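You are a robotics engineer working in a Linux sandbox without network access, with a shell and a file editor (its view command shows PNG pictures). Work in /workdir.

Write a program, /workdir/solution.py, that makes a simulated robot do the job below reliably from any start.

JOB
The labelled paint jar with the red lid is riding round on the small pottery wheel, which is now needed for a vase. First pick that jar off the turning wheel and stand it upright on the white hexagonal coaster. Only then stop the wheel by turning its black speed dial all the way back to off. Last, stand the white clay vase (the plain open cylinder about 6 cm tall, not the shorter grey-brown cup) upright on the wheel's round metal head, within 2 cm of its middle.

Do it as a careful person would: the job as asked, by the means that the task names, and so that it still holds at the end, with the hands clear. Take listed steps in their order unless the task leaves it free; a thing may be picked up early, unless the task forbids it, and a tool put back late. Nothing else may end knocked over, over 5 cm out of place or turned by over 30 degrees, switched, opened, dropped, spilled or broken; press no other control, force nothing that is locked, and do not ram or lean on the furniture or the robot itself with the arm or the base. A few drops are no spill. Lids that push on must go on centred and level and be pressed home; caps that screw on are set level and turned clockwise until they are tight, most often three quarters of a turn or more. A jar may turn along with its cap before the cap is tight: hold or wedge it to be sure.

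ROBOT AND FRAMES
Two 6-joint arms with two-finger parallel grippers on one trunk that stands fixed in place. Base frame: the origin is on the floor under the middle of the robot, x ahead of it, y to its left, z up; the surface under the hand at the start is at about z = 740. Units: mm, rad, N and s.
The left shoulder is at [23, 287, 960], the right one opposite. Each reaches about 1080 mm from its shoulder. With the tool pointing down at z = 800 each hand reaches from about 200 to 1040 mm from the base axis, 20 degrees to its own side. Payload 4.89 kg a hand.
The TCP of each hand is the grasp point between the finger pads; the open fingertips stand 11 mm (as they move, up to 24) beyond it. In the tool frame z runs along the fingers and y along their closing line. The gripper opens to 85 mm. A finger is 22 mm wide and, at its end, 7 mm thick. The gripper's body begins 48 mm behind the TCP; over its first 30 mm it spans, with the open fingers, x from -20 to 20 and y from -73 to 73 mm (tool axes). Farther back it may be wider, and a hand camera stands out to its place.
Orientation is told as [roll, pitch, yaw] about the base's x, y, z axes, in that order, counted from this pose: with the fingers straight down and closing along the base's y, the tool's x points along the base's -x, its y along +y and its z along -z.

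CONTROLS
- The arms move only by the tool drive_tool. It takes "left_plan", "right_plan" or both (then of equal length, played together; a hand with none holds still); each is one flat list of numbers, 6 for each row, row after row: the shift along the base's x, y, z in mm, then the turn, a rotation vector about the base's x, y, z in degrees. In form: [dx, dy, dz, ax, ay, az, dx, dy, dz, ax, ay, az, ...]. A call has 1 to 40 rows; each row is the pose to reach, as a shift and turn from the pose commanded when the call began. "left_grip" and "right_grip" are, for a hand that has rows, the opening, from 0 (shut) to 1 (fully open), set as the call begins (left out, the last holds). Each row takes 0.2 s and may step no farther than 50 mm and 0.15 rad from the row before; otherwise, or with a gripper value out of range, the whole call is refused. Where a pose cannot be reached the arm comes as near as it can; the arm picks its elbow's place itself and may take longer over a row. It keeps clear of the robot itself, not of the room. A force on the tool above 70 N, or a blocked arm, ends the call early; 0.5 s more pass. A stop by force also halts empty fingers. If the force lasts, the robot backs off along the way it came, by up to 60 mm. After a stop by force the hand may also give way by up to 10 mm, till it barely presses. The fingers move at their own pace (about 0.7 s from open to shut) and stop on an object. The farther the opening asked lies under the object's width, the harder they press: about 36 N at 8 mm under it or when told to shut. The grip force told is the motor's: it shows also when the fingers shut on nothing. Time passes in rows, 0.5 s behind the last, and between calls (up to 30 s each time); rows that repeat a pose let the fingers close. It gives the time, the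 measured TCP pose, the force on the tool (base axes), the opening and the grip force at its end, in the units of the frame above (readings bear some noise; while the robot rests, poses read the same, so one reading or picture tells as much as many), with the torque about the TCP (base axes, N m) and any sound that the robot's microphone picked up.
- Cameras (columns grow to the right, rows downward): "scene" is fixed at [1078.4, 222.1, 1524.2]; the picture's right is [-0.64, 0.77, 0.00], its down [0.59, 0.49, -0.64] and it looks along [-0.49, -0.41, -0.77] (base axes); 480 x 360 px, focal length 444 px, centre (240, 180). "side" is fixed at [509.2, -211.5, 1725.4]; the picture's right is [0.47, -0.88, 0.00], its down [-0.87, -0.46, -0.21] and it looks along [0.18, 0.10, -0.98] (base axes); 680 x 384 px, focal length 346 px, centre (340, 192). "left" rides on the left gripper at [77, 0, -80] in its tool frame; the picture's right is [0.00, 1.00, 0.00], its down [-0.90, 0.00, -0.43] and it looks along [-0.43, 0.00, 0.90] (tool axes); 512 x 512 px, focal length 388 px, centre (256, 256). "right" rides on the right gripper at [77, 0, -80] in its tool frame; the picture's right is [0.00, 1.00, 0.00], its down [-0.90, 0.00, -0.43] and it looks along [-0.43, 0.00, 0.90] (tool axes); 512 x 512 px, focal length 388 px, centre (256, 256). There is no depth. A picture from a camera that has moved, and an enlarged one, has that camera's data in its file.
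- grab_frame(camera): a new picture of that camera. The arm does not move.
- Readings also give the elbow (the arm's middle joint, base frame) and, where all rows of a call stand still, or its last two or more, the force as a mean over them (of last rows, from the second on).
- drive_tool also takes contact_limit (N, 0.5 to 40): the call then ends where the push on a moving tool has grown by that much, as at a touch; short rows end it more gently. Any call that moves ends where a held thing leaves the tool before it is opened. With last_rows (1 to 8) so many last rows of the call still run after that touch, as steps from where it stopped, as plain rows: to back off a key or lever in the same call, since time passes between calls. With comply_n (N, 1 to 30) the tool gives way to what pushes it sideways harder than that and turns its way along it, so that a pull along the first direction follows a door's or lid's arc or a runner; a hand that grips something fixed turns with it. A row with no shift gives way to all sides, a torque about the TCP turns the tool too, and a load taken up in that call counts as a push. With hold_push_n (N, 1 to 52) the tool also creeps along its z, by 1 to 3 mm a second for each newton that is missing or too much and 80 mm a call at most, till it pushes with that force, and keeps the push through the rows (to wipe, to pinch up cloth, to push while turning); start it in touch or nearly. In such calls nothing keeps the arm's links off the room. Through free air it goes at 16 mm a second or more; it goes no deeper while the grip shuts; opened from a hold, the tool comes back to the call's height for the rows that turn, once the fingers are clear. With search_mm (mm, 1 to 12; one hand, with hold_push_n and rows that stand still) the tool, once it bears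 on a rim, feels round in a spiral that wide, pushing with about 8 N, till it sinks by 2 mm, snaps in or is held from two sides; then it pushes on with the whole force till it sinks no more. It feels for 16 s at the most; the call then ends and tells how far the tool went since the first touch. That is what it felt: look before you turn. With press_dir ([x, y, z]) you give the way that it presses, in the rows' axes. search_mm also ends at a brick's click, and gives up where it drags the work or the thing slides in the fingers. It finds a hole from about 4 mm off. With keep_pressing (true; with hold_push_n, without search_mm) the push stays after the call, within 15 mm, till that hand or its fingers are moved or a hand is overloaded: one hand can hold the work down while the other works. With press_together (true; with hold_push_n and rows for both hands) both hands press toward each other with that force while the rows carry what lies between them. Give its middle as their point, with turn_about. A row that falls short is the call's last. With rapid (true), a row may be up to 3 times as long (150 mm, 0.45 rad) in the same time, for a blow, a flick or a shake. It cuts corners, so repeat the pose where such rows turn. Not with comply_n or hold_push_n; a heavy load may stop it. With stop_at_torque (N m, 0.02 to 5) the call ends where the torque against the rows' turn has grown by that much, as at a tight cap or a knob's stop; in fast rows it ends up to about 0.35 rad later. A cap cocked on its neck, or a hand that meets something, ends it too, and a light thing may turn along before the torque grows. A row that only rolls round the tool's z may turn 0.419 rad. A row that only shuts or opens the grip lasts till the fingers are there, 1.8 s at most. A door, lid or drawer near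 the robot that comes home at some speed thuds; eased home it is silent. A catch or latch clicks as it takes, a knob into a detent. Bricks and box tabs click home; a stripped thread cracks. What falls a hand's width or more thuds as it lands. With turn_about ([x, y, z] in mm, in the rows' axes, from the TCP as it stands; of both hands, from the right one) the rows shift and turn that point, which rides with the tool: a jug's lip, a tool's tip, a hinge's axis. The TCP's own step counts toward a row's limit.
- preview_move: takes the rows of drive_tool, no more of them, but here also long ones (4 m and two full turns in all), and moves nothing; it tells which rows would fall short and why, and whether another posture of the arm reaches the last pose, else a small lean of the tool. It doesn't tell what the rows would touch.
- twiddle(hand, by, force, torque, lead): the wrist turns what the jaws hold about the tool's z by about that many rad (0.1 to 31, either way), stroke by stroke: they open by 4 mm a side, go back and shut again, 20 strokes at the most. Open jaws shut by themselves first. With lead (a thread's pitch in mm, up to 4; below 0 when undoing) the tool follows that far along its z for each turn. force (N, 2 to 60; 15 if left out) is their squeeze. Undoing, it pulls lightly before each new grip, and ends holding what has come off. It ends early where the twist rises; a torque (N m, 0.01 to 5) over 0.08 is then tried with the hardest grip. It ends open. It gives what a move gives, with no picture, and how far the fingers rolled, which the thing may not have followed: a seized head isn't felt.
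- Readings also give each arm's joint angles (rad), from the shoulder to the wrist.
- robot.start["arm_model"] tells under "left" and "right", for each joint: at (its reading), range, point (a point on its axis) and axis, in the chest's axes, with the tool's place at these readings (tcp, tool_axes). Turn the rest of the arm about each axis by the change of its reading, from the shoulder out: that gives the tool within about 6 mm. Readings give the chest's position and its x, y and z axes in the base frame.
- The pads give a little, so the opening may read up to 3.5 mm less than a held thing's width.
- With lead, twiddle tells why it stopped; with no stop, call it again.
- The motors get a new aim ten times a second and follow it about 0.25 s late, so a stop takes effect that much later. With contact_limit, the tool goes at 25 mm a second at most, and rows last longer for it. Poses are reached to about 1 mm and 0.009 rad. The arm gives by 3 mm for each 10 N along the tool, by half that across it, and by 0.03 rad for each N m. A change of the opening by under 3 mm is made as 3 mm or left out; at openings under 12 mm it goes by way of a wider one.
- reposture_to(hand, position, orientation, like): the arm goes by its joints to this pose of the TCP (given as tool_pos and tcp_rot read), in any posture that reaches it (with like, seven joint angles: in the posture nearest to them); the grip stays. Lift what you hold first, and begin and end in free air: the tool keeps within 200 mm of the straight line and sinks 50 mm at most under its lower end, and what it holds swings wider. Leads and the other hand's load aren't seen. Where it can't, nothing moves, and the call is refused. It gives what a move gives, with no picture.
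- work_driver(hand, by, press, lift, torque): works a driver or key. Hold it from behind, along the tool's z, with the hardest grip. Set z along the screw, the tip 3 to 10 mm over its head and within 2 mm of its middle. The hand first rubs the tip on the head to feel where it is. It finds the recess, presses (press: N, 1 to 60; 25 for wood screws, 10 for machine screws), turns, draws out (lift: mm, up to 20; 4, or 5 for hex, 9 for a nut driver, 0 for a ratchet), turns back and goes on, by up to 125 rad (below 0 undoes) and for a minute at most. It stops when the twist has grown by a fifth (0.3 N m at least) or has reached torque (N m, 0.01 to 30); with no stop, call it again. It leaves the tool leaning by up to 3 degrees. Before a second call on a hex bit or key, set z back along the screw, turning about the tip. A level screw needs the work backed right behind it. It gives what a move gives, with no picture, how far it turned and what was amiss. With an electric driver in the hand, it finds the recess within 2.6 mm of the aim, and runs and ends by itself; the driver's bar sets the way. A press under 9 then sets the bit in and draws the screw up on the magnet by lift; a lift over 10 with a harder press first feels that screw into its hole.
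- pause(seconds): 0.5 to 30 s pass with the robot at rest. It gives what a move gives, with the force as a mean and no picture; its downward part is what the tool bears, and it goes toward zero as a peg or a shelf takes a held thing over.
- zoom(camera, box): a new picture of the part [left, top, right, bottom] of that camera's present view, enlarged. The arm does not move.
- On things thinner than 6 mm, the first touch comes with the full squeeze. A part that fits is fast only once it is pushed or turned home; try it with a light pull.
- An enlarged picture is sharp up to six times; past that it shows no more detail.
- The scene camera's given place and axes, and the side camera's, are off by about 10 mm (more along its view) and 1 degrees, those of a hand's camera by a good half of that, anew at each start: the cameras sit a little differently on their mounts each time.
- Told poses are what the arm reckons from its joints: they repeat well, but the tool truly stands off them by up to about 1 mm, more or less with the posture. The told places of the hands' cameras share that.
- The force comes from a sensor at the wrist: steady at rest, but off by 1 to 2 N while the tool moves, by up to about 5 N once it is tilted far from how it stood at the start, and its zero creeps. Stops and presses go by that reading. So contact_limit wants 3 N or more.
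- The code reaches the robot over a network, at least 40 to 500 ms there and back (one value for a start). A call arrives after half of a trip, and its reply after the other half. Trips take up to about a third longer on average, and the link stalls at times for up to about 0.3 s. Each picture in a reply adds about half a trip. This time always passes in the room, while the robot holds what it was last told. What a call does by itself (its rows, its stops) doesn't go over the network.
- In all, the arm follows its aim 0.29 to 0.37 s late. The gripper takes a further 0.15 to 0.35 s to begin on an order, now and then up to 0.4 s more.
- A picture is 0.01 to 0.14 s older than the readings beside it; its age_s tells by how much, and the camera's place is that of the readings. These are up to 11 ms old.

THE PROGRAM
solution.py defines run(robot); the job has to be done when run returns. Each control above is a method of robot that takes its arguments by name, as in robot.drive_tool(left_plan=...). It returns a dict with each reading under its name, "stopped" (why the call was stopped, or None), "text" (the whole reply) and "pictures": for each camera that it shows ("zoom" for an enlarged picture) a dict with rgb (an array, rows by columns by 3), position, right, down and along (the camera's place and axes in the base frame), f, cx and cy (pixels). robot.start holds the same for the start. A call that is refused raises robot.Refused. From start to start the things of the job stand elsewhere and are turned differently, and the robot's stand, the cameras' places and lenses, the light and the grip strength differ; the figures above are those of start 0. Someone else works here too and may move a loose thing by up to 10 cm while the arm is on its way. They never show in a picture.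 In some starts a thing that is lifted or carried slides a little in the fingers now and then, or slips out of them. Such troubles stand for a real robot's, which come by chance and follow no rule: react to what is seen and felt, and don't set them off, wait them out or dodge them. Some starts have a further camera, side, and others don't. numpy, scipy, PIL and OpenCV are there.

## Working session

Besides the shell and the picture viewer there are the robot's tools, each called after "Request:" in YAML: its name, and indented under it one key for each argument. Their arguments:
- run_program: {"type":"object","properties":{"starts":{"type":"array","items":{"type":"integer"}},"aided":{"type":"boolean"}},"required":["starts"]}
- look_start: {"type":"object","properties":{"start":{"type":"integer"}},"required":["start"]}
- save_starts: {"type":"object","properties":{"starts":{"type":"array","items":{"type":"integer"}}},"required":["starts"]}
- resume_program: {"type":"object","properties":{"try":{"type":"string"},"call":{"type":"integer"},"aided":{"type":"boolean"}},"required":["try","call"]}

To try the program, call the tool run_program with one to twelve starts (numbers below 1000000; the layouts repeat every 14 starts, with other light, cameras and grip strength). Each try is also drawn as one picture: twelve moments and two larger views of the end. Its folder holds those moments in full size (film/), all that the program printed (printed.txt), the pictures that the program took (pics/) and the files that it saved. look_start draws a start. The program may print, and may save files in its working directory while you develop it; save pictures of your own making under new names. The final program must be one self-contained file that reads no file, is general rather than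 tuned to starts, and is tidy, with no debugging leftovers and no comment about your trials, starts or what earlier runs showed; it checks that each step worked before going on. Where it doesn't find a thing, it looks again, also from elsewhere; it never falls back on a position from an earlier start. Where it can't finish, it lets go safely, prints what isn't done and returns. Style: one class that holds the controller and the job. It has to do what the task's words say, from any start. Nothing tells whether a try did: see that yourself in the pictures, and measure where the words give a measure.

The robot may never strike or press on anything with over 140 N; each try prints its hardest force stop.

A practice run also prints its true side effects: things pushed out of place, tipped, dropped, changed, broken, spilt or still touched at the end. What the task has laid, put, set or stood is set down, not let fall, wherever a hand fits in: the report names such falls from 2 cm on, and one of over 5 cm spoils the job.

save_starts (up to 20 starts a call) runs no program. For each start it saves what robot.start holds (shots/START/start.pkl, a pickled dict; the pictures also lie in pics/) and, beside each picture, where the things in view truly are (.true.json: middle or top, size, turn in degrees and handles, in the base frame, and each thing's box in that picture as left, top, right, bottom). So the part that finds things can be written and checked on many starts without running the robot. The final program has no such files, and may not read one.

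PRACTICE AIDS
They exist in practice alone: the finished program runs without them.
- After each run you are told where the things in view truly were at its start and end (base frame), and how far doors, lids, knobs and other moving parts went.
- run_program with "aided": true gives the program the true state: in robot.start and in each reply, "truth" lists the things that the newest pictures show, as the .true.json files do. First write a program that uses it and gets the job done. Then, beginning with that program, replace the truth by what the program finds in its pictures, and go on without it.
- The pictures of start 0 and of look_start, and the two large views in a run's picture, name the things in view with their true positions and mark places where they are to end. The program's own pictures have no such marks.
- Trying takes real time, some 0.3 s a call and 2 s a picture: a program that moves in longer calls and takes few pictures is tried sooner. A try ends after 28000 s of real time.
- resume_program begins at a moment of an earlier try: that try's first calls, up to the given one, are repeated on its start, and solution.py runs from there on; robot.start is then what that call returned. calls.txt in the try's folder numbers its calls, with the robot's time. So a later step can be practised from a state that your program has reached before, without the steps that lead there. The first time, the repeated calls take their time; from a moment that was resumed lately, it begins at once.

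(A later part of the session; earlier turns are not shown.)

```bash
cd /workdir; mkdir -p dev; cat > dev/util.py <<'E'
import pickle, json, glob, numpy as np, cv2
def load(n):
    s=pickle.load(open(f'/workdir/shots/{n}/start.pkl','rb'))
    T={}
    for f in glob.glob(f'/workdir/shots/{n}/pics/*.true.json'):
        for t in json.load(open(f))['things']:
            T[t['name']]=t
    return s,T
def save(name,rgb):
    cv2.imwrite(name,cv2.cvtColor(np.ascontiguousarray(rgb),cv2.COLOR_RGB2BGR))
E
cd dev; python3 -c "
from util import *
for n in range(20):
    s,T=load(n)
    print(n, list(s['pictures']), s['left_tool_pos'], s['right_tool_pos'], s['pictures']['scene']['position'], s['pictures']['scene']['f'], s['pictures']['scene']['rgb'].shape, s['pictures']['left']['f'])
    for k in ['red paint jar','hexagonal clay coaster','wheel speed dial','dry clay vase','top of the wheel head','damp clay cup']:
        t=dict(T.get(k,{})); t.pop('box',0); t.pop('name',0); print('   ',k,t)
    print('    ',[k for k in T])
"
```

```text
0 ['scene', 'right', 'left', 'side'] [540.9, 146.6, 1071.7] [615.4, -342.8, 1077.4] [1078.4  222.1 1524.2] 444.3 (360, 480, 3) 388.1
    red paint jar {'centre': [989.0, -147.0, 872.0], 'size': [54.0, 54.0, 60.0], 'yaw': 35.0, 'tilt': 0, 'foot_top_z': [842.0, 902.0]}
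    hexagonal clay coaster {'centre': [541.0, -193.0, 743.0], 'size': [76.0, 67.0, 7.0], 'yaw': -72.0, 'tilt': 0, 'foot_top_z': [740.0, 747.0]}
    wheel speed dial {'centre': [902.0, -81.0, 794.0], 'handles': [[902.0, -81.0, 799.0]], 'moves': 'turns', 'axis': [0.0, 0.0, -1.0], 'pivot': [902.0, -81.0, 786.0], 'now': 60.0, 'shut_open': [0.0, 120.0]}
    dry clay vase {'centre': [713.0, -84.0, 771.0], 'size': [48.0, 47.0, 63.0], 'yaw': -99.0, 'tilt': 0, 'foot_top_z': [740.0, 803.0]}
    top of the wheel head {'top': [976.0, -155.0, 842.0], 'size': [80.0, 80.0], 'yaw': 45.0}
    damp clay cup {'centre': [831.0, -215.0, 774.0], 'size': [50.0, 49.0, 51.0], 'yaw': -135.0, 'tilt': 0, 'foot_top_z': [749.0, 800.0]}
     ['red paint jar', 'hexagonal clay coaster', 'wheel speed dial', 'dry clay vase', 'top of the wheel head', 'round clay coaster', 'unpainted clay star', 'lump of soft clay', 'damp clay bowl', 'clay roller', 'water sprayer trigger', 'canvas board', 'ware board', 'water jug', 'water bowl', 'damp clay cup']
1 ['scene', 'right', 'left', 'side'] [659.1, 337.0, 1039.9] [541.7, -145.3, 1094.6] [ 364.  -633.  1474.6] 422.5 (360, 480, 3) 388.1
    red paint jar {'centre': [1017.0, -35.0, 872.0], 'size': [54.0, 54.0, 60.0], 'yaw': 71.0, 'tilt': 0, 'foot_top_z': [842.0, 902.0]}
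    hexagonal clay coaster {'centre': [503.0, -34.0, 743.0], 'size': [76.0, 67.0, 7.0], 'yaw': 120.0, 'tilt': 0, 'foot_top_z': [740.0, 747.0]}
    wheel speed dial {'centre': [937.0, 25.0, 794.0], 'handles': [[937.0, 25.0, 799.0]], 'moves': 'turns', 'axis': [0.0, 0.0, -1.0], 'pivot': [937.0, 25.0, 786.0], 'now': 60.0, 'shut_open': [0.0, 120.0]}
    dry clay vase {'centre': [970.0, 308.0, 771.0], 'size': [48.0, 47.0, 63.0], 'yaw': 97.0, 'tilt': 0, 'foot_top_z': [740.0, 803.0]}
    top of the wheel head {'top': [1011.0, -49.0, 842.0], 'size': [80.0, 80.0], 'yaw': 81.0}
    damp clay cup {}
     ['red paint jar', 'hexagonal clay coaster', 'wheel speed dial', 'dry clay vase', 'top of the wheel head', 'round clay coaster', 'lump of soft clay', 'canvas board', 'unpainted clay star', 'ware board', 'clay roller', 'damp clay bowl', 'damp clay tile']
2 ['scene', 'right', 'left', 'side'] [491.0, 525.1, 1059.5] [559.8, 19.3, 1071.3] [ 912.3  -49.3 1523.6] 494.5 (360, 480, 3) 388.1
    red paint jar {'centre': [686.0, 586.0, 872.0], 'size': [54.0, 54.0, 60.0], 'yaw': 159.0, 'tilt': 0, 'foot_top_z': [842.0, 902.0]}
    hexagonal clay coaster {'centre': [324.0, 312.0, 743.0], 'size': [76.0, 67.0, 7.0], 'yaw': -161.0, 'tilt': 0, 'foot_top_z': [740.0, 747.0]}
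    wheel speed dial {'centre': [595.0, 580.0, 794.0], 'handles': [[595.0, 580.0, 799.0]], 'moves': 'turns', 'axis': [0.0, 0.0, -1.0], 'pivot': [595.0, 580.0, 786.0], 'now': 60.0, 'shut_open': [0.0, 120.0]}
    dry clay vase {'centre': [489.0, 608.0, 771.0], 'size': [48.0, 47.0, 63.0], 'yaw': -36.0, 'tilt': 0, 'foot_top_z': [740.0, 803.0]}
    top of the wheel head {'top': [700.0, 580.0, 842.0], 'size': [80.0, 80.0], 'yaw': 169.0}
    damp clay cup {'centre': [640.0, 435.0, 774.0], 'size': [50.0, 49.0, 51.0], 'yaw': -90.0, 'tilt': 0, 'foot_top_z': [749.0, 800.0]}
     ['red paint jar', 'hexagonal clay coaster', 'wheel speed dial', 'dry clay vase', 'top of the wheel head', 'red paint jar lid', 'lump of soft clay', 'wheel head', 'clay roller', 'canvas board', 'damp clay tile', 'damp clay cup', 'mini pottery wheel', 'round clay coaster', 'kitchen scale tare button', 'ware board']
3 ['scene', 'right', 'left', 'side'] [608.5, 283.5, 1097.7] [548.0, -118.1, 1051.5] [1294.4  540.9 1430.6] 404.0 (360, 480, 3) 388.1
    red paint jar {'centre': [985.0, -1.0, 872.0], 'size': [54.0, 54.0, 60.0], 'yaw': 57.0, 'tilt': 0, 'foot_top_z': [842.0, 902.0]}
    hexagonal clay coaster {'centre': [792.0, 136.0, 743.0], 'size': [76.0, 67.0, 7.0], 'yaw': 89.0, 'tilt': 0, 'foot_top_z': [740.0, 747.0]}
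    wheel speed dial {'centre': [902.0, 60.0, 794.0], 'handles': [[902.0, 60.0, 799.0]], 'moves': 'turns', 'axis': [0.0, 0.0, -1.0], 'pivot': [902.0, 60.0, 786.0], 'now': 60.0, 'shut_open': [0.0, 120.0]}
    dry clay vase {'centre': [910.0, 416.0, 771.0], 'size': [48.0, 47.0, 63.0], 'yaw': -16.0, 'tilt': 0, 'foot_top_z': [740.0, 803.0]}
    top of the wheel head {}
    damp clay cup {'centre': [831.0, -74.0, 774.0], 'size': [50.0, 49.0, 51.0], 'yaw': -135.0, 'tilt': 0, 'foot_top_z': [749.0, 800.0]}
     ['red paint jar', 'hexagonal clay coaster', 'wheel speed dial', 'dry clay vase', 'round clay coaster', 'lump of soft clay', 'unpainted clay star', 'ware board', 'damp clay bowl', 'canvas board', 'damp clay tile', 'clay roller', 'damp clay cup', 'water bowl', 'water sprayer trigger', 'water jug']
4 ['scene', 'right', 'left', 'side'] [699.0, 283.1, 1033.4] [529.2, -185.0, 1117.2] [1170.7  251.1 1519.9] 419.5 (360, 480, 3) 388.1
    red paint jar {'centre': [978.0, -69.0, 872.0], 'size': [54.0, 54.0, 60.0], 'yaw': 82.0, 'tilt': 0, 'foot_top_z': [842.0, 902.0]}
    hexagonal clay coaster {'centre': [761.0, 221.0, 743.0], 'size': [76.0, 67.0, 7.0], 'yaw': -162.0, 'tilt': 0, 'foot_top_z': [740.0, 747.0]}
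    wheel speed dial {'centre': [902.0, -11.0, 794.0], 'handles': [[902.0, -11.0, 799.0]], 'moves': 'turns', 'axis': [0.0, 0.0, -1.0], 'pivot': [902.0, -11.0, 786.0], 'now': 60.0, 'shut_open': [0.0, 120.0]}
    dry clay vase {'centre': [703.0, 82.0, 771.0], 'size': [48.0, 47.0, 63.0], 'yaw': -149.0, 'tilt': 0, 'foot_top_z': [740.0, 803.0]}
    top of the wheel head {'top': [976.0, -85.0, 842.0], 'size': [80.0, 80.0], 'yaw': 92.0}
    damp clay cup {}
     ['red paint jar', 'hexagonal clay coaster', 'wheel speed dial', 'dry clay vase', 'top of the wheel head', 'round clay coaster', 'lump of soft clay', 'kitchen scale tare button', 'unpainted clay star', 'canvas board', 'ware board', 'damp clay bowl', 'clay roller', 'damp clay tile']
5 ['scene', 'right', 'left', 'side'] [503.2, 519.5, 1056.2] [466.4, 86.2, 1045.3] [ 938.1 -154.1 1388.8] 494.2 (360, 480, 3) 388.1
    red paint jar {'centre': [735.0, 584.0, 872.0], 'size': [54.0, 54.0, 60.0], 'yaw': 166.0, 'tilt': 0, 'foot_top_z': [842.0, 902.0]}
    hexagonal clay coaster {'centre': [370.0, 382.0, 743.0], 'size': [76.0, 67.0, 7.0], 'yaw': 152.0, 'tilt': 0, 'foot_top_z': [740.0, 747.0]}
    wheel speed dial {'centre': [645.0, 580.0, 794.0], 'handles': [[645.0, 580.0, 799.0]], 'moves': 'turns', 'axis': [0.0, 0.0, -1.0], 'pivot': [645.0, 580.0, 786.0], 'now': 60.0, 'shut_open': [0.0, 120.0]}
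    dry clay vase {'centre': [319.0, 619.0, 771.0], 'size': [48.0, 47.0, 63.0], 'yaw': -59.0, 'tilt': 0, 'foot_top_z': [740.0, 803.0]}
    top of the wheel head {'top': [750.0, 580.0, 842.0], 'size': [80.0, 80.0], 'yaw': 176.0}
    damp clay cup {'centre': [690.0, 435.0, 774.0], 'size': [50.0, 49.0, 51.0], 'yaw': -90.0, 'tilt': 0, 'foot_top_z': [749.0, 800.0]}
     ['red paint jar', 'hexagonal clay coaster', 'wheel speed dial', 'dry clay vase', 'top of the wheel head', 'red paint jar lid', 'lump of soft clay', 'damp clay tile', 'wheel head', 'round clay coaster', 'damp clay cup', 'canvas board', 'mini pottery wheel', 'clay roller', 'kitchen scale tare button', 'ware board']
6 ['scene', 'right', 'left', 'side'] [136.1, 783.7, 1086.0] [470.4, 59.8, 1083.8] [ 770.  -258.6 1489.1] 494.5 (360, 480, 3) 388.1
    red paint jar {'centre': [696.0, 615.0, 872.0], 'size': [54.0, 54.0, 60.0], 'yaw': -104.0, 'tilt': 0, 'foot_top_z': [842.0, 902.0]}
    hexagonal clay coaster {'centre': [377.0, 395.0, 743.0], 'size': [76.0, 67.0, 7.0], 'yaw': -98.0, 'tilt': 0, 'foot_top_z': [740.0, 747.0]}
    wheel speed dial {'centre': [595.0, 630.0, 794.0], 'handles': [[595.0, 630.0, 799.0]], 'moves': 'turns', 'axis': [0.0, 0.0, -1.0], 'pivot': [595.0, 630.0, 786.0], 'now': 60.0, 'shut_open': [0.0, 120.0]}
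    dry clay vase {'centre': [499.0, 606.0, 771.0], 'size': [48.0, 47.0, 63.0], 'yaw': -168.0, 'tilt': 0, 'foot_top_z': [740.0, 803.0]}
    top of the wheel head {'top': [700.0, 630.0, 842.0], 'size': [80.0, 80.0], 'yaw': -94.0}
    damp clay cup {}
     ['red paint jar', 'hexagonal clay coaster', 'wheel speed dial', 'dry clay vase', 'top of the wheel head', 'lump of soft clay', 'canvas board', 'clay roller', 'round clay coaster']
7 ['scene', 'right', 'left', 'side'] [611.1, 295.3, 1059.3] [540.5, -149.3, 1087.2] [ 900.6 -466.4 1553.3] 390.7 (360, 480, 3) 388.1
    red paint jar {'centre': [989.0, -76.0, 872.0], 'size': [54.0, 54.0, 60.0], 'yaw': 35.0, 'tilt': 0, 'foot_top_z': [842.0, 902.0]}
    hexagonal clay coaster {'centre': [723.0, 256.0, 743.0], 'size': [76.0, 67.0, 7.0], 'yaw': 64.0, 'tilt': 0, 'foot_top_z': [740.0, 747.0]}
    wheel speed dial {'centre': [902.0, -10.0, 794.0], 'handles': [[902.0, -10.0, 799.0]], 'moves': 'turns', 'axis': [0.0, 0.0, -1.0], 'pivot': [902.0, -10.0, 786.0], 'now': 60.0, 'shut_open': [0.0, 120.0]}
    dry clay vase {'centre': [900.0, 406.0, 771.0], 'size': [48.0, 47.0, 63.0], 'yaw': -169.0, 'tilt': 0, 'foot_top_z': [740.0, 803.0]}
    top of the wheel head {'top': [976.0, -85.0, 842.0], 'size': [80.0, 80.0], 'yaw': 45.0}
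    damp clay cup {'centre': [831.0, -144.0, 774.0], 'size': [50.0, 49.0, 51.0], 'yaw': -135.0, 'tilt': 0, 'foot_top_z': [749.0, 800.0]}
     ['red paint jar', 'hexagonal clay coaster', 'wheel speed dial', 'dry clay vase', 'top of the wheel head', 'round clay coaster', 'unpainted clay star', 'lump of soft clay', 'ware board', 'damp clay bowl', 'damp clay tile', 'canvas board', 'damp clay cup', 'clay roller']
8 ['scene', 'right', 'left', 'side'] [614.8, 306.1, 1072.3] [514.1, -223.1, 1032.5] [1116.9  452.3 1554.4] 365.6 (360, 480, 3) 388.1
    red paint jar {'centre': [992.0, -85.0, 872.0], 'size': [54.0, 54.0, 60.0], 'yaw': 3.0, 'tilt': 0, 'foot_top_z': [842.0, 902.0]}
    hexagonal clay coaster {'centre': [681.0, 84.0, 743.0], 'size': [76.0, 67.0, 7.0], 'yaw': -57.0, 'tilt': 0, 'foot_top_z': [740.0, 747.0]}
    wheel speed dial {'centre': [902.0, -11.0, 794.0], 'handles': [[902.0, -11.0, 799.0]], 'moves': 'turns', 'axis': [0.0, 0.0, -1.0], 'pivot': [902.0, -11.0, 786.0], 'now': 60.0, 'shut_open': [0.0, 120.0]}
    dry clay vase {'centre': [847.0, 362.0, 771.0], 'size': [48.0, 47.0, 63.0], 'yaw': -58.0, 'tilt': 0, 'foot_top_z': [740.0, 803.0]}
    top of the wheel head {'top': [976.0, -85.0, 842.0], 'size': [80.0, 80.0], 'yaw': 13.0}
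    damp clay cup {'centre': [831.0, -145.0, 774.0], 'size': [50.0, 49.0, 51.0], 'yaw': -135.0, 'tilt': 0, 'foot_top_z': [749.0, 800.0]}
     ['red paint jar', 'hexagonal clay coaster', 'wheel speed dial', 'dry clay vase', 'top of the wheel head', 'round clay coaster', 'lump of soft clay', 'canvas board', 'clay roller', 'unpainted clay star', 'ware board', 'damp clay bowl', 'damp clay tile', 'water bowl', 'damp clay cup', 'wooden modelling spatula']
9 ['scene', 'right', 'left', 'side'] [650.3, 239.1, 1096.4] [646.6, -300.2, 1054.1] [1490.   375.1 1469.6] 438.2 (360, 480, 3) 388.1
    red paint jar {'centre': [1009.0, -34.0, 872.0], 'size': [54.0, 54.0, 60.0], 'yaw': 100.0, 'tilt': 0, 'foot_top_z': [842.0, 902.0]}
    hexagonal clay coaster {'centre': [581.0, -72.0, 743.0], 'size': [76.0, 67.0, 7.0], 'yaw': 53.0, 'tilt': 0, 'foot_top_z': [740.0, 747.0]}
    wheel speed dial {'centre': [937.0, 25.0, 794.0], 'handles': [[937.0, 25.0, 799.0]], 'moves': 'turns', 'axis': [0.0, 0.0, -1.0], 'pivot': [937.0, 25.0, 786.0], 'now': 60.0, 'shut_open': [0.0, 120.0]}
    dry clay vase {'centre': [1019.0, 385.0, 771.0], 'size': [48.0, 47.0, 63.0], 'yaw': -16.0, 'tilt': 0, 'foot_top_z': [740.0, 803.0]}
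    top of the wheel head {'top': [1011.0, -49.0, 842.0], 'size': [80.0, 80.0], 'yaw': 110.0}
    damp clay cup {}
     ['red paint jar', 'hexagonal clay coaster', 'wheel speed dial', 'dry clay vase', 'top of the wheel head', 'lump of soft clay', 'clay roller', 'round clay coaster', 'unpainted clay star', 'canvas board', 'water bowl', 'water jug', 'damp clay bowl', 'water sprayer trigger', 'wooden modelling spatula', 'ware board']
10 ['scene', 'right', 'left', 'side'] [676.0, 265.0, 1026.5] [562.7, -220.2, 1042.5] [1017.8  463.2 1411.6] 487.3 (360, 480, 3) 388.1
    red paint jar {'centre': [983.0, -71.0, 872.0], 'size': [54.0, 54.0, 60.0], 'yaw': 64.0, 'tilt': 0, 'foot_top_z': [842.0, 902.0]}
    hexagonal clay coaster {'centre': [637.0, -9.0, 743.0], 'size': [76.0, 67.0, 7.0], 'yaw': 115.0, 'tilt': 0, 'foot_top_z': [740.0, 747.0]}
    wheel speed dial {'centre': [902.0, -11.0, 794.0], 'handles': [[902.0, -11.0, 799.0]], 'moves': 'turns', 'axis': [0.0, 0.0, -1.0], 'pivot': [902.0, -11.0, 786.0], 'now': 60.0, 'shut_open': [0.0, 120.0]}
    dry clay vase {'centre': [784.0, 63.0, 771.0], 'size': [48.0, 47.0, 63.0], 'yaw': 11.0, 'tilt': 0, 'foot_top_z': [740.0, 803.0]}
    top of the wheel head {'top': [976.0, -85.0, 842.0], 'size': [80.0, 80.0], 'yaw': 74.0}
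    damp clay cup {'centre': [831.0, -145.0, 774.0], 'size': [50.0, 49.0, 51.0], 'yaw': -135.0, 'tilt': 0, 'foot_top_z': [749.0, 800.0]}
     ['red paint jar', 'hexagonal clay coaster', 'wheel speed dial', 'dry clay vase', 'top of the wheel head', 'round clay coaster', 'lump of soft clay', 'unpainted clay star', 'canvas board', 'ware board', 'damp clay bowl', 'clay roller', 'damp clay tile', 'damp clay cup', 'water bowl', 'water sprayer trigger']
11 ['scene', 'right', 'left', 'side'] [629.2, 200.4, 1071.2] [570.6, -221.5, 1040.4] [ 743.8  672.4 1356.4] 415.0 (360, 480, 3) 388.1
    red paint jar {'centre': [985.0, -72.0, 872.0], 'size': [54.0, 54.0, 60.0], 'yaw': 57.0, 'tilt': 0, 'foot_top_z': [842.0, 902.0]}
    hexagonal clay coaster {'centre': [508.0, -68.0, 743.0], 'size': [76.0, 67.0, 7.0], 'yaw': -90.0, 'tilt': 0, 'foot_top_z': [740.0, 747.0]}
    wheel speed dial {'centre': [902.0, -11.0, 794.0], 'handles': [[902.0, -11.0, 799.0]], 'moves': 'turns', 'axis': [0.0, 0.0, -1.0], 'pivot': [902.0, -11.0, 786.0], 'now': 60.0, 'shut_open': [0.0, 120.0]}
    dry clay vase {'centre': [617.0, 164.0, 771.0], 'size': [48.0, 47.0, 63.0], 'yaw': 90.0, 'tilt': 0, 'foot_top_z': [740.0, 803.0]}
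    top of the wheel head {'top': [976.0, -85.0, 842.0], 'size': [80.0, 80.0], 'yaw': 67.0}
    damp clay cup {'centre': [831.0, -145.0, 774.0], 'size': [50.0, 49.0, 51.0], 'yaw': -135.0, 'tilt': 0, 'foot_top_z': [749.0, 800.0]}
     ['red paint jar', 'hexagonal clay coaster', 'wheel speed dial', 'dry clay vase', 'top of the wheel head', 'round clay coaster', 'lump of soft clay', 'unpainted clay star', 'ware board', 'damp clay bowl', 'canvas board', 'clay roller', 'damp clay tile', 'damp clay cup', 'water bowl', 'water sprayer trigger']
12 ['scene', 'right', 'left', 'side'] [617.0, 233.6, 1086.4] [580.0, -178.6, 1102.5] [1185.   144.8 1569.3] 444.0 (360, 480, 3) 388.1
    red paint jar {'centre': [983.0, -71.0, 872.0], 'size': [54.0, 54.0, 60.0], 'yaw': 64.0, 'tilt': 0, 'foot_top_z': [842.0, 902.0]}
    hexagonal clay coaster {'centre': [668.0, 124.0, 743.0], 'size': [76.0, 67.0, 7.0], 'yaw': 154.0, 'tilt': 0, 'foot_top_z': [740.0, 747.0]}
    wheel speed dial {'centre': [902.0, -11.0, 794.0], 'handles': [[902.0, -11.0, 799.0]], 'moves': 'turns', 'axis': [0.0, 0.0, -1.0], 'pivot': [902.0, -11.0, 786.0], 'now': 60.0, 'shut_open': [0.0, 120.0]}
    dry clay vase {'centre': [886.0, 214.0, 771.0], 'size': [48.0, 47.0, 63.0], 'yaw': 98.0, 'tilt': 0, 'foot_top_z': [740.0, 803.0]}
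    top of the wheel head {'top': [976.0, -85.0, 842.0], 'size': [80.0, 80.0], 'yaw': 74.0}
    damp clay cup {'centre': [831.0, -145.0, 774.0], 'size': [50.0, 49.0, 51.0], 'yaw': -135.0, 'tilt': 0, 'foot_top_z': [749.0, 800.0]}
     ['red paint jar', 'hexagonal clay coaster', 'wheel speed dial', 'dry clay vase', 'top of the wheel head', 'round clay coaster', 'unpainted clay star', 'ware board', 'damp clay bowl', 'lump of soft clay', 'damp clay tile', 'damp clay cup', 'water sprayer trigger', 'canvas board', 'clay roller']
13 ['scene', 'right', 'left', 'side'] [631.0, 335.8, 1030.7] [518.8, -212.5, 1075.1] [ 946.   549.4 1532.6] 350.5 (360, 480, 3) 388.1
    red paint jar {'centre': [1062.0, -82.0, 872.0], 'size': [54.0, 54.0, 60.0], 'yaw': 13.0, 'tilt': 0, 'foot_top_z': [842.0, 902.0]}
    hexagonal clay coaster {'centre': [796.0, 164.0, 743.0], 'size': [76.0, 67.0, 7.0], 'yaw': -31.0, 'tilt': 0, 'foot_top_z': [740.0, 747.0]}
    wheel speed dial {'centre': [972.0, -11.0, 794.0], 'handles': [[972.0, -11.0, 799.0]], 'moves': 'turns', 'axis': [0.0, 0.0, -1.0], 'pivot': [972.0, -11.0, 786.0], 'now': 60.0, 'shut_open': [0.0, 120.0]}
    dry clay vase {'centre': [970.0, 271.0, 771.0], 'size': [48.0, 47.0, 63.0], 'yaw': 11.0, 'tilt': 0, 'foot_top_z': [740.0, 803.0]}
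    top of the wheel head {'top': [1047.0, -85.0, 842.0], 'size': [80.0, 80.0], 'yaw': 23.0}
    damp clay cup {}
     ['red paint jar', 'hexagonal clay coaster', 'wheel speed dial', 'dry clay vase', 'top of the wheel head', 'lump of soft clay', 'round clay coaster', 'canvas board', 'clay roller', 'unpainted clay star', 'ware board']
14 ['scene', 'right', 'left', 'side'] [549.2, 110.8, 1023.5] [500.7, -389.6, 1104.1] [1128.3  -37.4 1581.2] 372.8 (360, 480, 3) 388.1
    red paint jar {'centre': [991.0, -157.0, 872.0], 'size': [54.0, 54.0, 60.0], 'yaw': -5.0, 'tilt': 0, 'foot_top_z': [842.0, 902.0]}
    hexagonal clay coaster {'centre': [541.0, -193.0, 743.0], 'size': [76.0, 67.0, 7.0], 'yaw': -72.0, 'tilt': 0, 'foot_top_z': [740.0, 747.0]}
    wheel speed dial {'centre': [902.0, -81.0, 794.0], 'handles': [[902.0, -81.0, 799.0]], 'moves': 'turns', 'axis': [0.0, 0.0, -1.0], 'pivot': [902.0, -81.0, 786.0], 'now': 60.0, 'shut_open': [0.0, 120.0]}
    dry clay vase {'centre': [713.0, -84.0, 771.0], 'size': [48.0, 47.0, 63.0], 'yaw': -99.0, 'tilt': 0, 'foot_top_z': [740.0, 803.0]}
    top of the wheel head {'top': [976.0, -155.0, 842.0], 'size': [80.0, 80.0], 'yaw': 5.0}
    damp clay cup {}
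     ['red paint jar', 'hexagonal clay coaster', 'wheel speed dial', 'dry clay vase', 'top of the wheel head', 'lump of soft clay', 'clay roller', 'canvas board', 'round clay coaster', 'unpainted clay star', 'water bowl', 'wooden modelling spatula', 'damp clay tile']
15 ['scene', 'right', 'left', 'side'] [605.2, 222.4, 1015.3] [606.0, -287.4, 1048.3] [1360.2  447.  1493. ] 416.7 (360, 480, 3) 388.1
    red paint jar {'centre': [1024.0, -40.0, 872.0], 'size': [54.0, 54.0, 60.0], 'yaw': 39.0, 'tilt': 0, 'foot_top_z': [842.0, 902.0]}
    hexagonal clay coaster {'centre': [503.0, -34.0, 743.0], 'size': [76.0, 67.0, 7.0], 'yaw': 120.0, 'tilt': 0, 'foot_top_z': [740.0, 747.0]}
    wheel speed dial {'centre': [937.0, 25.0, 794.0], 'handles': [[937.0, 25.0, 799.0]], 'moves': 'turns', 'axis': [0.0, 0.0, -1.0], 'pivot': [937.0, 25.0, 786.0], 'now': 60.0, 'shut_open': [0.0, 120.0]}
    dry clay vase {'centre': [970.0, 308.0, 771.0], 'size': [48.0, 47.0, 63.0], 'yaw': 97.0, 'tilt': 0, 'foot_top_z': [740.0, 803.0]}
    top of the wheel head {'top': [1011.0, -49.0, 842.0], 'size': [80.0, 80.0], 'yaw': 49.0}
    damp clay cup {}
     ['red paint jar', 'hexagonal clay coaster', 'wheel speed dial', 'dry clay vase', 'top of the wheel head', 'lump of soft clay', 'clay roller', 'round clay coaster', 'canvas board', 'unpainted clay star', 'water bowl', 'damp clay bowl', 'wooden modelling spatula', 'water jug', 'ware board', 'water sprayer trigger']
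16 ['scene', 'right', 'left', 'side'] [441.2, 565.7, 1089.3] [468.3, 70.8, 1047.2] [ 874.6  791.3 1490.2] 401.7 (360, 480, 3) 388.1
    red paint jar {'centre': [685.0, 582.0, 872.0], 'size': [54.0, 54.0, 60.0], 'yaw': 174.0, 'tilt': 0, 'foot_top_z': [842.0, 902.0]}
    hexagonal clay coaster {'centre': [324.0, 312.0, 743.0], 'size': [76.0, 67.0, 7.0], 'yaw': -161.0, 'tilt': 0, 'foot_top_z': [740.0, 747.0]}
    wheel speed dial {'centre': [595.0, 580.0, 794.0], 'handles': [[595.0, 580.0, 799.0]], 'moves': 'turns', 'axis': [0.0, 0.0, -1.0], 'pivot': [595.0, 580.0, 786.0], 'now': 60.0, 'shut_open': [0.0, 120.0]}
    dry clay vase {'centre': [489.0, 608.0, 771.0], 'size': [48.0, 47.0, 63.0], 'yaw': -36.0, 'tilt': 0, 'foot_top_z': [740.0, 803.0]}
    top of the wheel head {'top': [700.0, 580.0, 842.0], 'size': [80.0, 80.0], 'yaw': -176.0}
    damp clay cup {'centre': [640.0, 435.0, 774.0], 'size': [50.0, 49.0, 51.0], 'yaw': -90.0, 'tilt': 0, 'foot_top_z': [749.0, 800.0]}
     ['red paint jar', 'hexagonal clay coaster', 'wheel speed dial', 'dry clay vase', 'top of the wheel head', 'lump of soft clay', 'red paint jar lid', 'canvas board', 'round clay coaster', 'clay roller', 'wheel head', 'damp clay tile', 'kitchen scale tare button', 'mini pottery wheel', 'damp clay cup', 'unpainted clay star']
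17 ['scene', 'right', 'left', 'side'] [565.9, 267.7, 1063.0] [570.0, -180.5, 1089.5] [ 985.1  919.1 1776.9] 473.6 (360, 480, 3) 388.1
    red paint jar {'centre': [991.0, -11.0, 872.0], 'size': [54.0, 54.0, 60.0], 'yaw': 13.0, 'tilt': 0, 'foot_top_z': [842.0, 902.0]}
    hexagonal clay coaster {'centre': [792.0, 136.0, 743.0], 'size': [76.0, 67.0, 7.0], 'yaw': 89.0, 'tilt': 0, 'foot_top_z': [740.0, 747.0]}
    wheel speed dial {'centre': [902.0, 60.0, 794.0], 'handles': [[902.0, 60.0, 799.0]], 'moves': 'turns', 'axis': [0.0, 0.0, -1.0], 'pivot': [902.0, 60.0, 786.0], 'now': 60.0, 'shut_open': [0.0, 120.0]}
    dry clay vase {'centre': [910.0, 416.0, 771.0], 'size': [48.0, 47.0, 63.0], 'yaw': -16.0, 'tilt': 0, 'foot_top_z': [740.0, 803.0]}
    top of the wheel head {'top': [976.0, -14.0, 842.0], 'size': [80.0, 80.0], 'yaw': 23.0}
    damp clay cup {}
     ['red paint jar', 'hexagonal clay coaster', 'wheel speed dial', 'dry clay vase', 'top of the wheel head', 'round clay coaster', 'lump of soft clay', 'unpainted clay star', 'clay roller', 'canvas board', 'damp clay bowl', 'ware board', 'water sprayer trigger', 'water bowl', 'damp clay tile', 'water jug']
18 ['scene', 'right', 'left', 'side'] [634.1, 256.1, 1074.0] [534.5, -168.6, 1092.6] [1186.   272.  1503.3] 439.7 (360, 480, 3) 388.1
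    red paint jar {'centre': [986.0, -73.0, 872.0], 'size': [54.0, 54.0, 60.0], 'yaw': 49.0, 'tilt': 0, 'foot_top_z': [842.0, 902.0]}
    hexagonal clay coaster {'centre': [761.0, 221.0, 743.0], 'size': [76.0, 67.0, 7.0], 'yaw': -162.0, 'tilt': 0, 'foot_top_z': [740.0, 747.0]}
    wheel speed dial {'centre': [902.0, -11.0, 794.0], 'handles': [[902.0, -11.0, 799.0]], 'moves': 'turns', 'axis': [0.0, 0.0, -1.0], 'pivot': [902.0, -11.0, 786.0], 'now': 60.0, 'shut_open': [0.0, 120.0]}
    dry clay vase {'centre': [703.0, 82.0, 771.0], 'size': [48.0, 47.0, 63.0], 'yaw': -149.0, 'tilt': 0, 'foot_top_z': [740.0, 803.0]}
    top of the wheel head {'top': [976.0, -85.0, 842.0], 'size': [80.0, 80.0], 'yaw': 59.0}
    damp clay cup {'centre': [831.0, -145.0, 774.0], 'size': [50.0, 49.0, 51.0], 'yaw': -135.0, 'tilt': 0, 'foot_top_z': [749.0, 800.0]}
     ['red paint jar', 'hexagonal clay coaster', 'wheel speed dial', 'dry clay vase', 'top of the wheel head', 'round clay coaster', 'lump of soft clay', 'unpainted clay star', 'ware board', 'damp clay bowl', 'damp clay tile', 'canvas board', 'clay roller', 'damp clay cup']
19 ['scene', 'right', 'left', 'side'] [390.5, 517.8, 1029.1] [559.6, 24.7, 1032.4] [ 806.   -89.  1594.2] 453.4 (360, 480, 3) 388.1
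    red paint jar {'centre': [742.0, 593.0, 872.0], 'size': [54.0, 54.0, 60.0], 'yaw': 123.0, 'tilt': 0, 'foot_top_z': [842.0, 902.0]}
    hexagonal clay coaster {'centre': [370.0, 382.0, 743.0], 'size': [76.0, 67.0, 7.0], 'yaw': 152.0, 'tilt': 0, 'foot_top_z': [740.0, 747.0]}
    wheel speed dial {'centre': [645.0, 580.0, 794.0], 'handles': [[645.0, 580.0, 799.0]], 'moves': 'turns', 'axis': [0.0, 0.0, -1.0], 'pivot': [645.0, 580.0, 786.0], 'now': 60.0, 'shut_open': [0.0, 120.0]}
    dry clay vase {'centre': [319.0, 619.0, 771.0], 'size': [48.0, 47.0, 63.0], 'yaw': -59.0, 'tilt': 0, 'foot_top_z': [740.0, 803.0]}
    top of the wheel head {'top': [750.0, 580.0, 842.0], 'size': [80.0, 80.0], 'yaw': 133.0}
    damp clay cup {}
     ['red paint jar', 'hexagonal clay coaster', 'wheel speed dial', 'dry clay vase', 'top of the wheel head', 'lump of soft clay', 'canvas board', 'clay roller', 'round clay coaster', 'damp clay tile', 'red paint jar lid', 'wooden modelling spatula', 'water bowl', 'kitchen scale tare button', 'care card', 'unpainted clay star']
```

```bash
cd /workdir/dev; python3 -c "
from util import *
for g in range(3):
    ims=[]
    for n in range(g*6,g*6+6):
        s,T=load(n)
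        im=cv2.resize(s['pictures']['scene']['rgb'],(640,480),interpolation=cv2.INTER_CUBIC)
        cv2.putText(im,str(n),(5,25),0,1,(255,255,0),2)
        ims.append(im)
    save(f'sc{g}.png',np.vstack([np.hstack(ims[:3]),np.hstack(ims[3:])]))
"
```

```text
(no output)
```

View /workdir/dev/sc0.png

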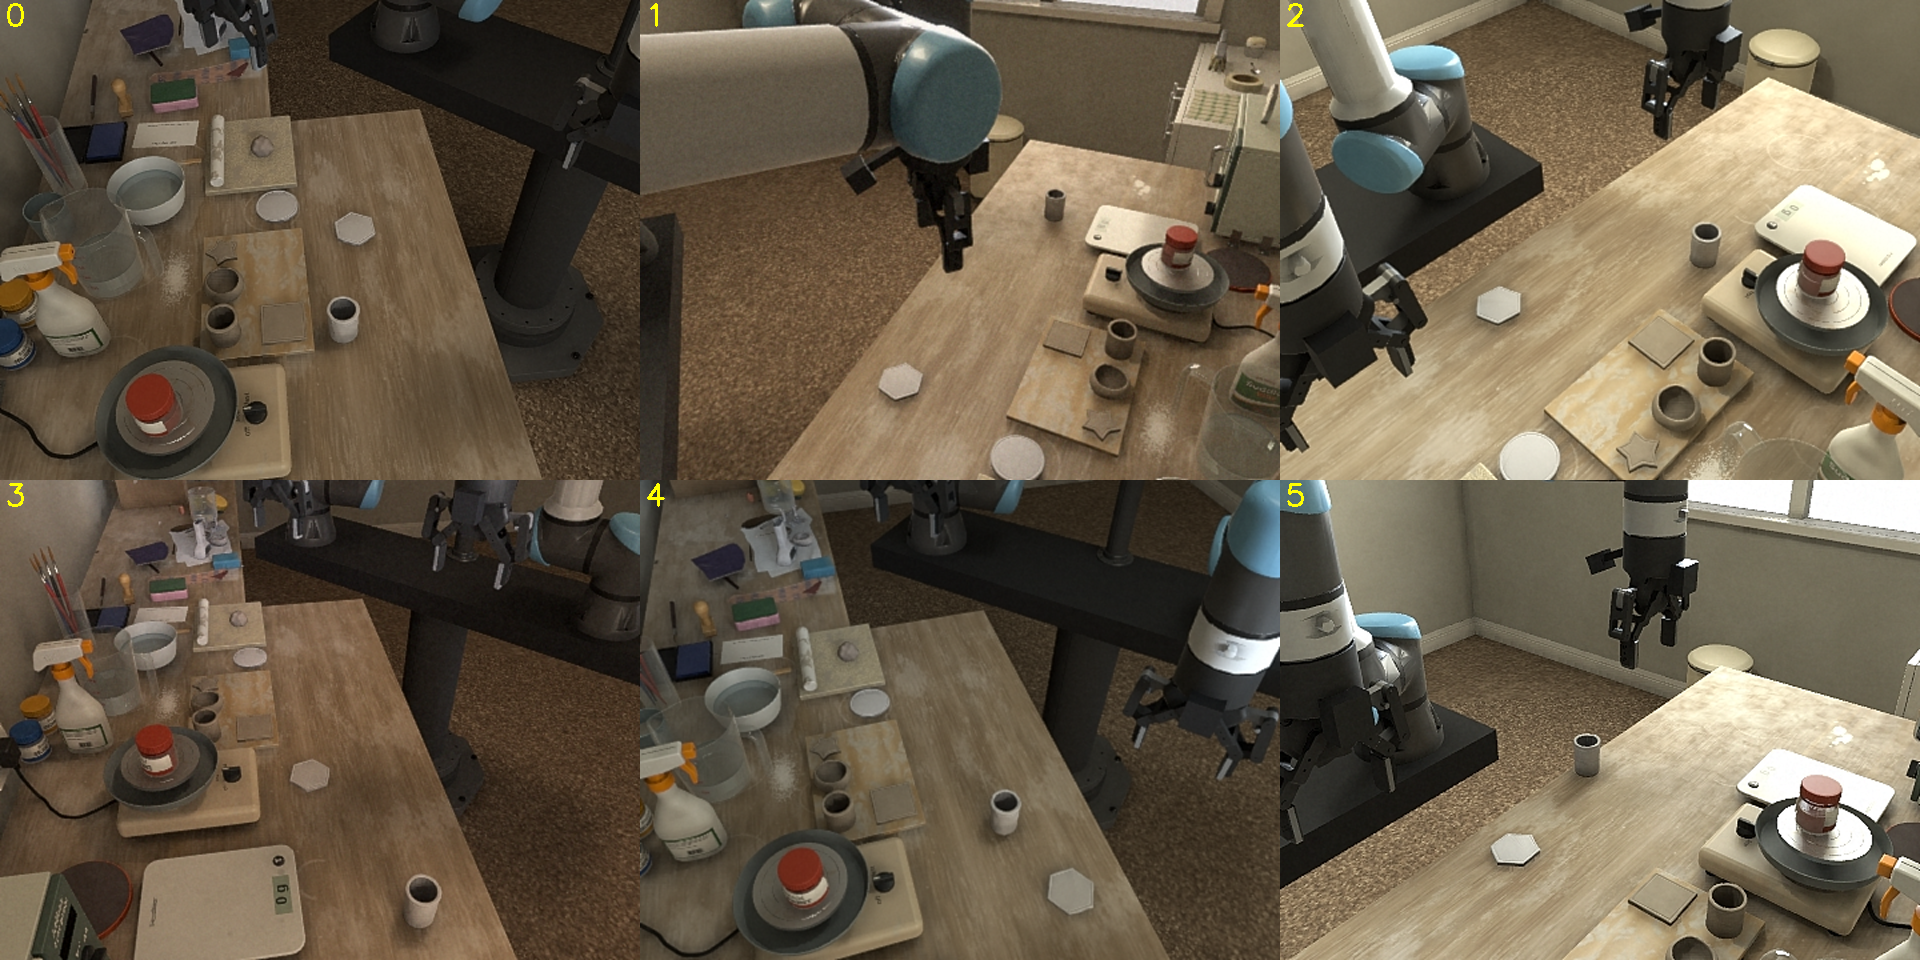

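View /workdir/dev/sc1.png

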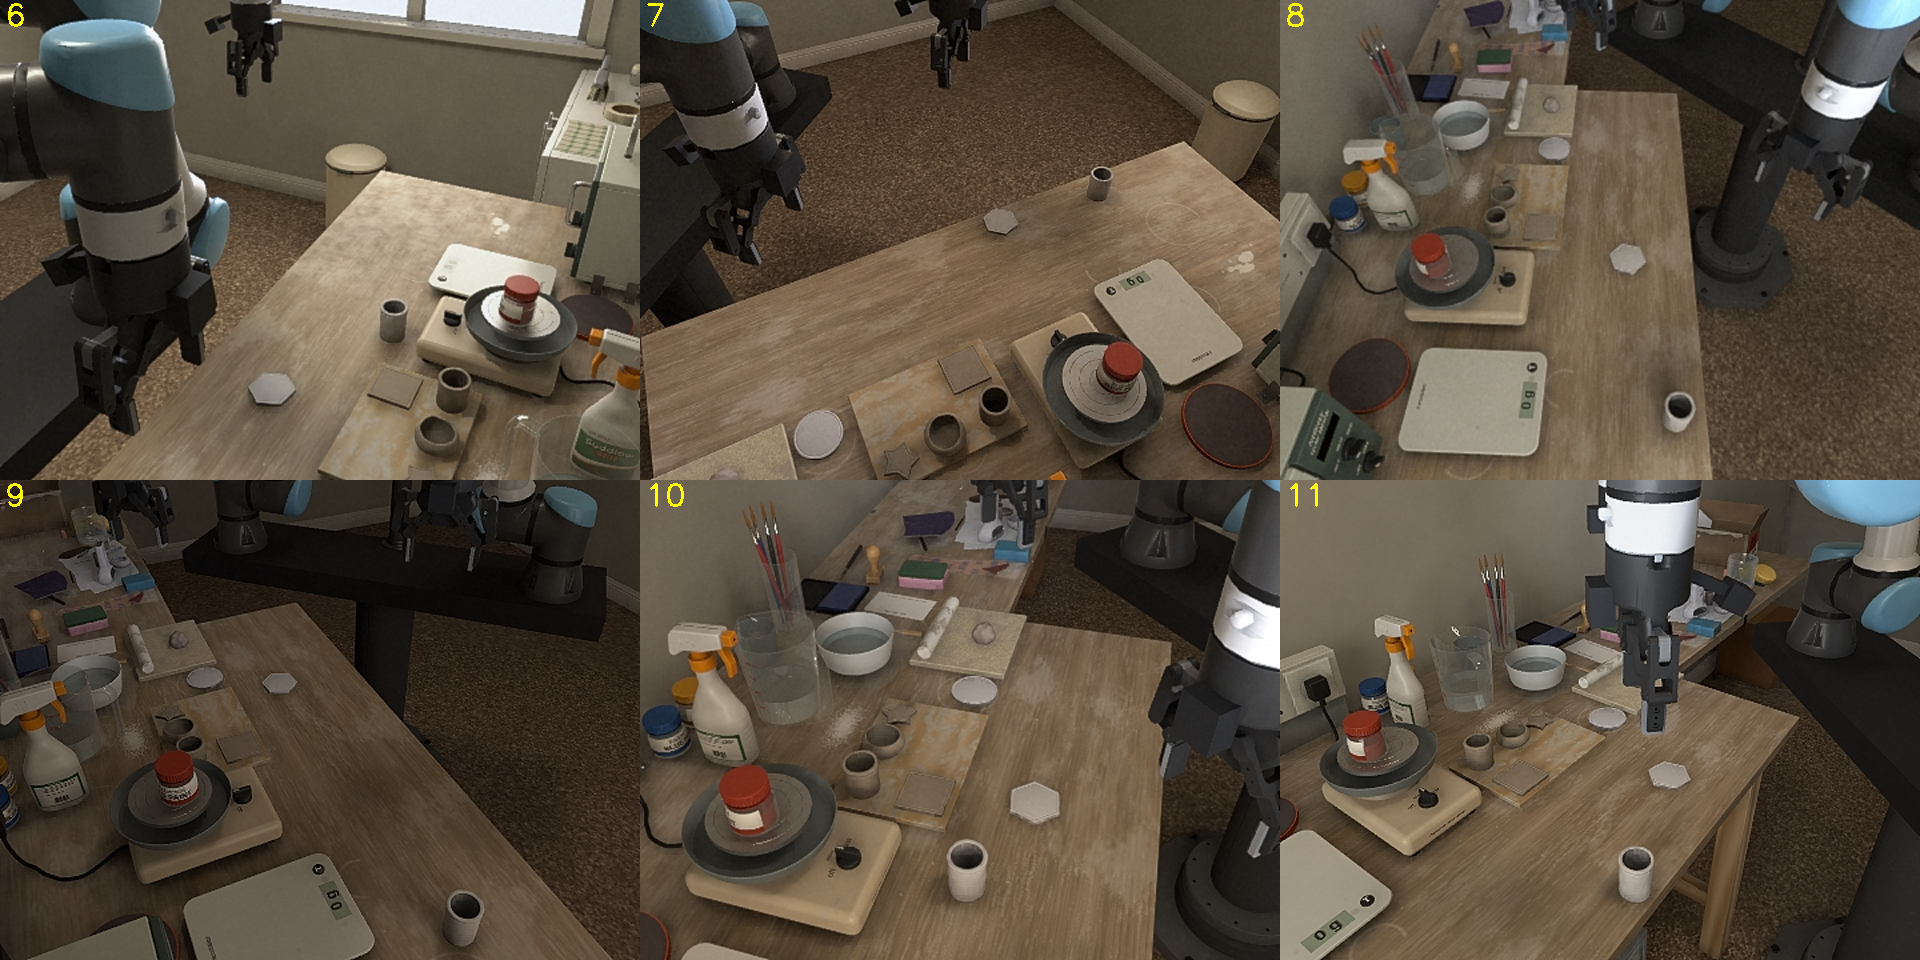

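View /workdir/dev/sc2.png

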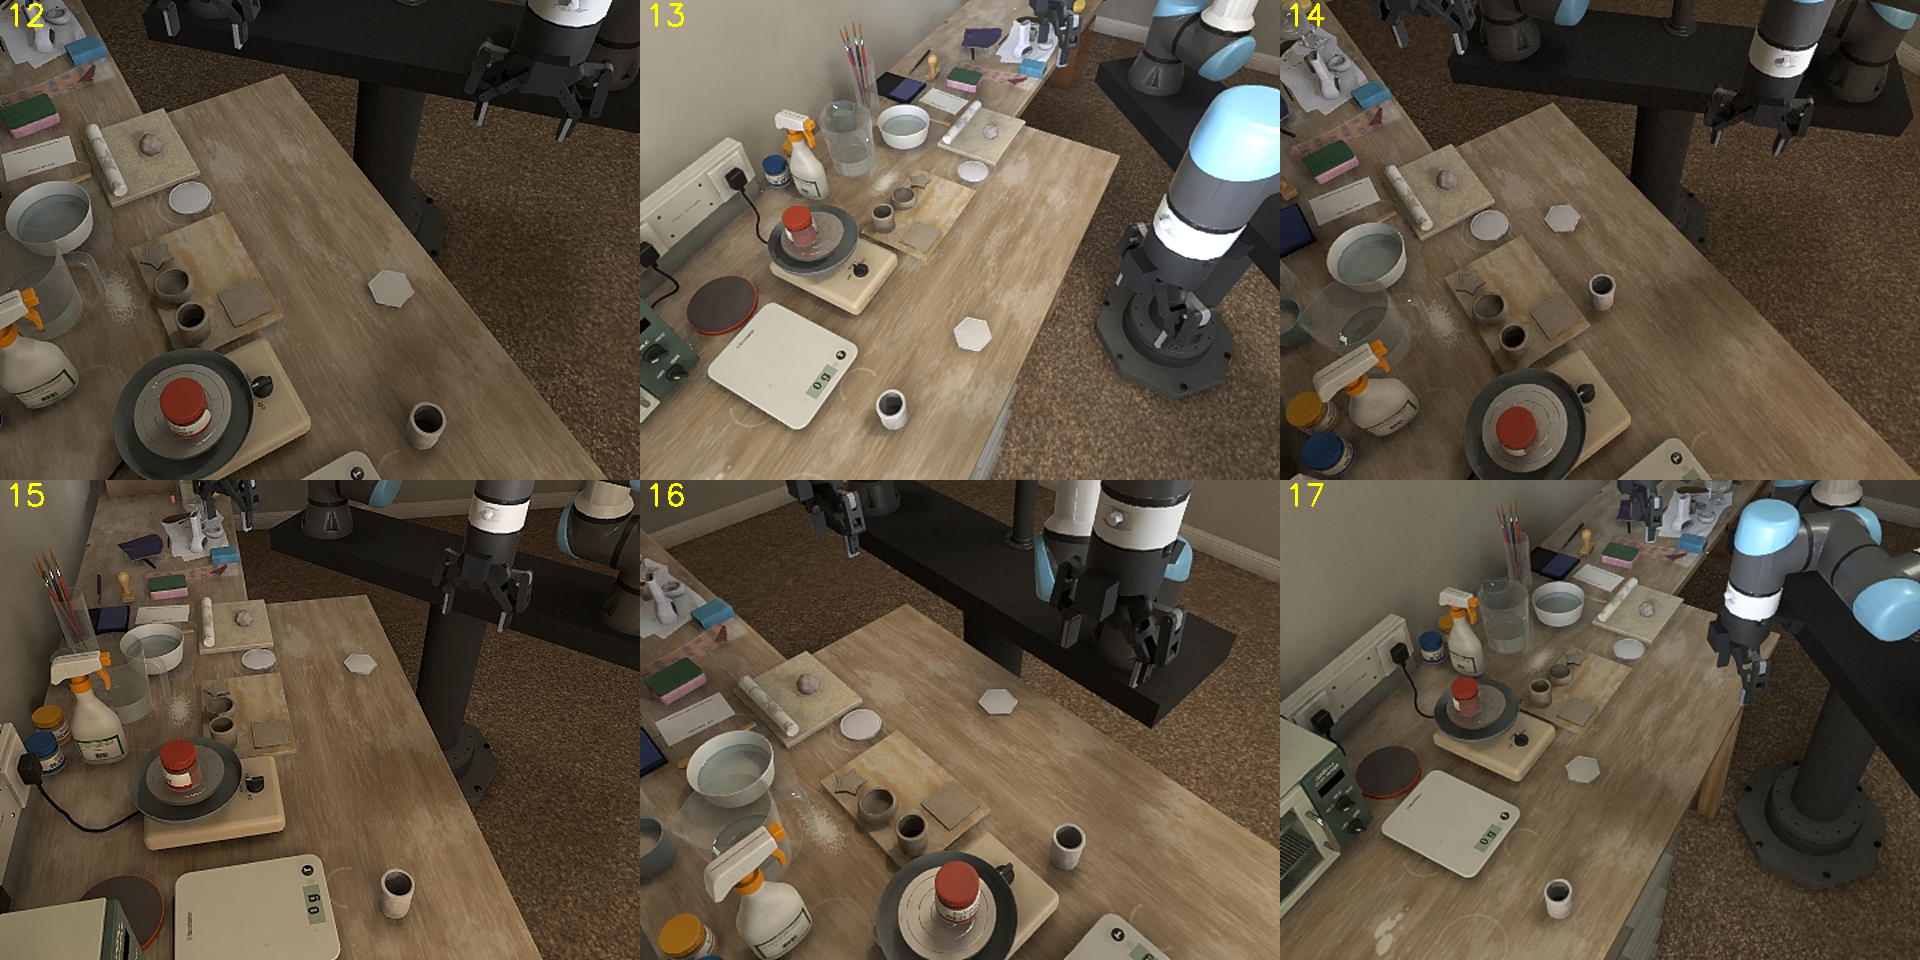

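```bash
cd /workdir; cat > dev/base.py <<'E'
import numpy as np, cv2, pickle, time
from scipy.spatial.transform import Rotation as Rot
R0=np.diag([-1.,1,-1])
def rot_of(rpy): return Rot.from_euler('xyz',rpy).as_matrix()@R0
def project(pic,P):
    d=np.asarray(P,float)-pic['position']
    z=d@pic['along']
    return np.stack([pic['cx']+pic['f']*(d@pic['right'])/z,pic['cy']+pic['f']*(d@pic['down'])/z],-1)
class X:
    def __init__(s,robot):
        s.r=robot; s.last=robot.start; s.truth={}; s.note(robot.start); s.n=0; s.log=[]
    def note(s,o):
        if 'left_tool_pos' in o: s.last=o
        t=o.get('truth')
        if t:
            for th in (t['things'] if isinstance(t,dict) else t): s.truth[th['name']]=th
        return o
    def pose(s,h): return np.array(s.last[h+'_tool_pos']),rot_of(s.last[h+'_tcp_rot'])
    def move(s,h,p,R,step=40,**kw):
        p0,Ra=s.pose(h); rv=Rot.from_matrix(R@Ra.T).as_rotvec(); d=np.array(p)-p0
        n=int(max(1,np.ceil(np.linalg.norm(d)/step),np.ceil(np.linalg.norm(rv)/0.14)))
        rows=[np.r_[d*k/n,np.degrees(rv)*k/n] for k in range(1,n+1)]
        o=s.note(s.r.drive_tool(**{h+'_plan':[float(v) for v in np.ravel(rows)]},**kw))
        print('move',h,np.round(p),'->',o[h+'_tool_pos'],o[h+'_tcp_rot'],o['stopped'],o['time_s'],list(o.get('pictures',{})))
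        return o
    def grab(s,c):
        o=s.note(s.r.grab_frame(camera=c)); s.log.append(o); return o['pictures'][c]
    def zoom(s,c,pic,P,half):
        u,v=project(pic,P)
        o=s.note(s.r.zoom(camera=c,box=[int(u-half),int(v-half),int(u+half),int(v+half)])); s.log.append(o); return o
def tool(az,tilt,roll=0):
    return Rot.from_euler('z',az,degrees=True).as_matrix()@Rot.from_euler('y',-tilt,degrees=True).as_matrix()@Rot.from_euler('z',roll,degrees=True).as_matrix()@R0
E
cat dev/base.py > solution.py; cat >> solution.py <<'E'
def run(robot):
    x=X(robot)
    print(type(robot.start['truth']), [a for a in dir(robot) if not a.startswith('_')])
    W=np.array(x.truth['top of the wheel head']['top']); D=np.array(x.truth['wheel speed dial']['centre'])
    print(W,D)
    o=x.move('left',[W[0]-30,W[1],1060],tool(0,-20))
    print(o['text']); print(o.keys())
    for i in range(8):
        o=robot.grab_frame(camera='left'); x.note(o); x.log.append(o)
        if i==0: print(o['text'],o.keys())
        print(o.get('time_s'),o['pictures']['left']['age_s'],x.truth['red paint jar'])
        x.note(robot.pause(seconds=0.7))
    p=x.grab('left')
    o=x.zoom('left',p,D,45); print(o['text'],{k:v for k,v in o['pictures']['zoom'].items() if k!='rgb'},o['pictures']['zoom']['rgb'].shape,o.keys())
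    x.zoom('left',p,W,150)
    x.move('left',[D[0]-50,D[1],900],tool(0,0))
    p=x.grab('left'); x.zoom('left',p,D,70)
    p=x.grab('scene'); x.zoom('scene',p,[D[0]-50,D[1],960],90); x.zoom('scene',p,W,70)
    x.move('left',[D[0]-130,D[1],900],tool(0,35))
    p=x.grab('left'); x.zoom('left',p,W,120)
    x.move('left',[D[0]-100,D[1]-150,900],tool(55,35))
    p=x.grab('left'); x.zoom('left',p,W,140)
    p=x.grab('scene'); x.zoom('scene',p,[D[0]-130,D[1]-200,960],90)
    p=x.grab('side'); x.zoom('side',p,W,60)
    pickle.dump(x.log,open('log.pkl','wb'))
E
```

```text
(no output)
```

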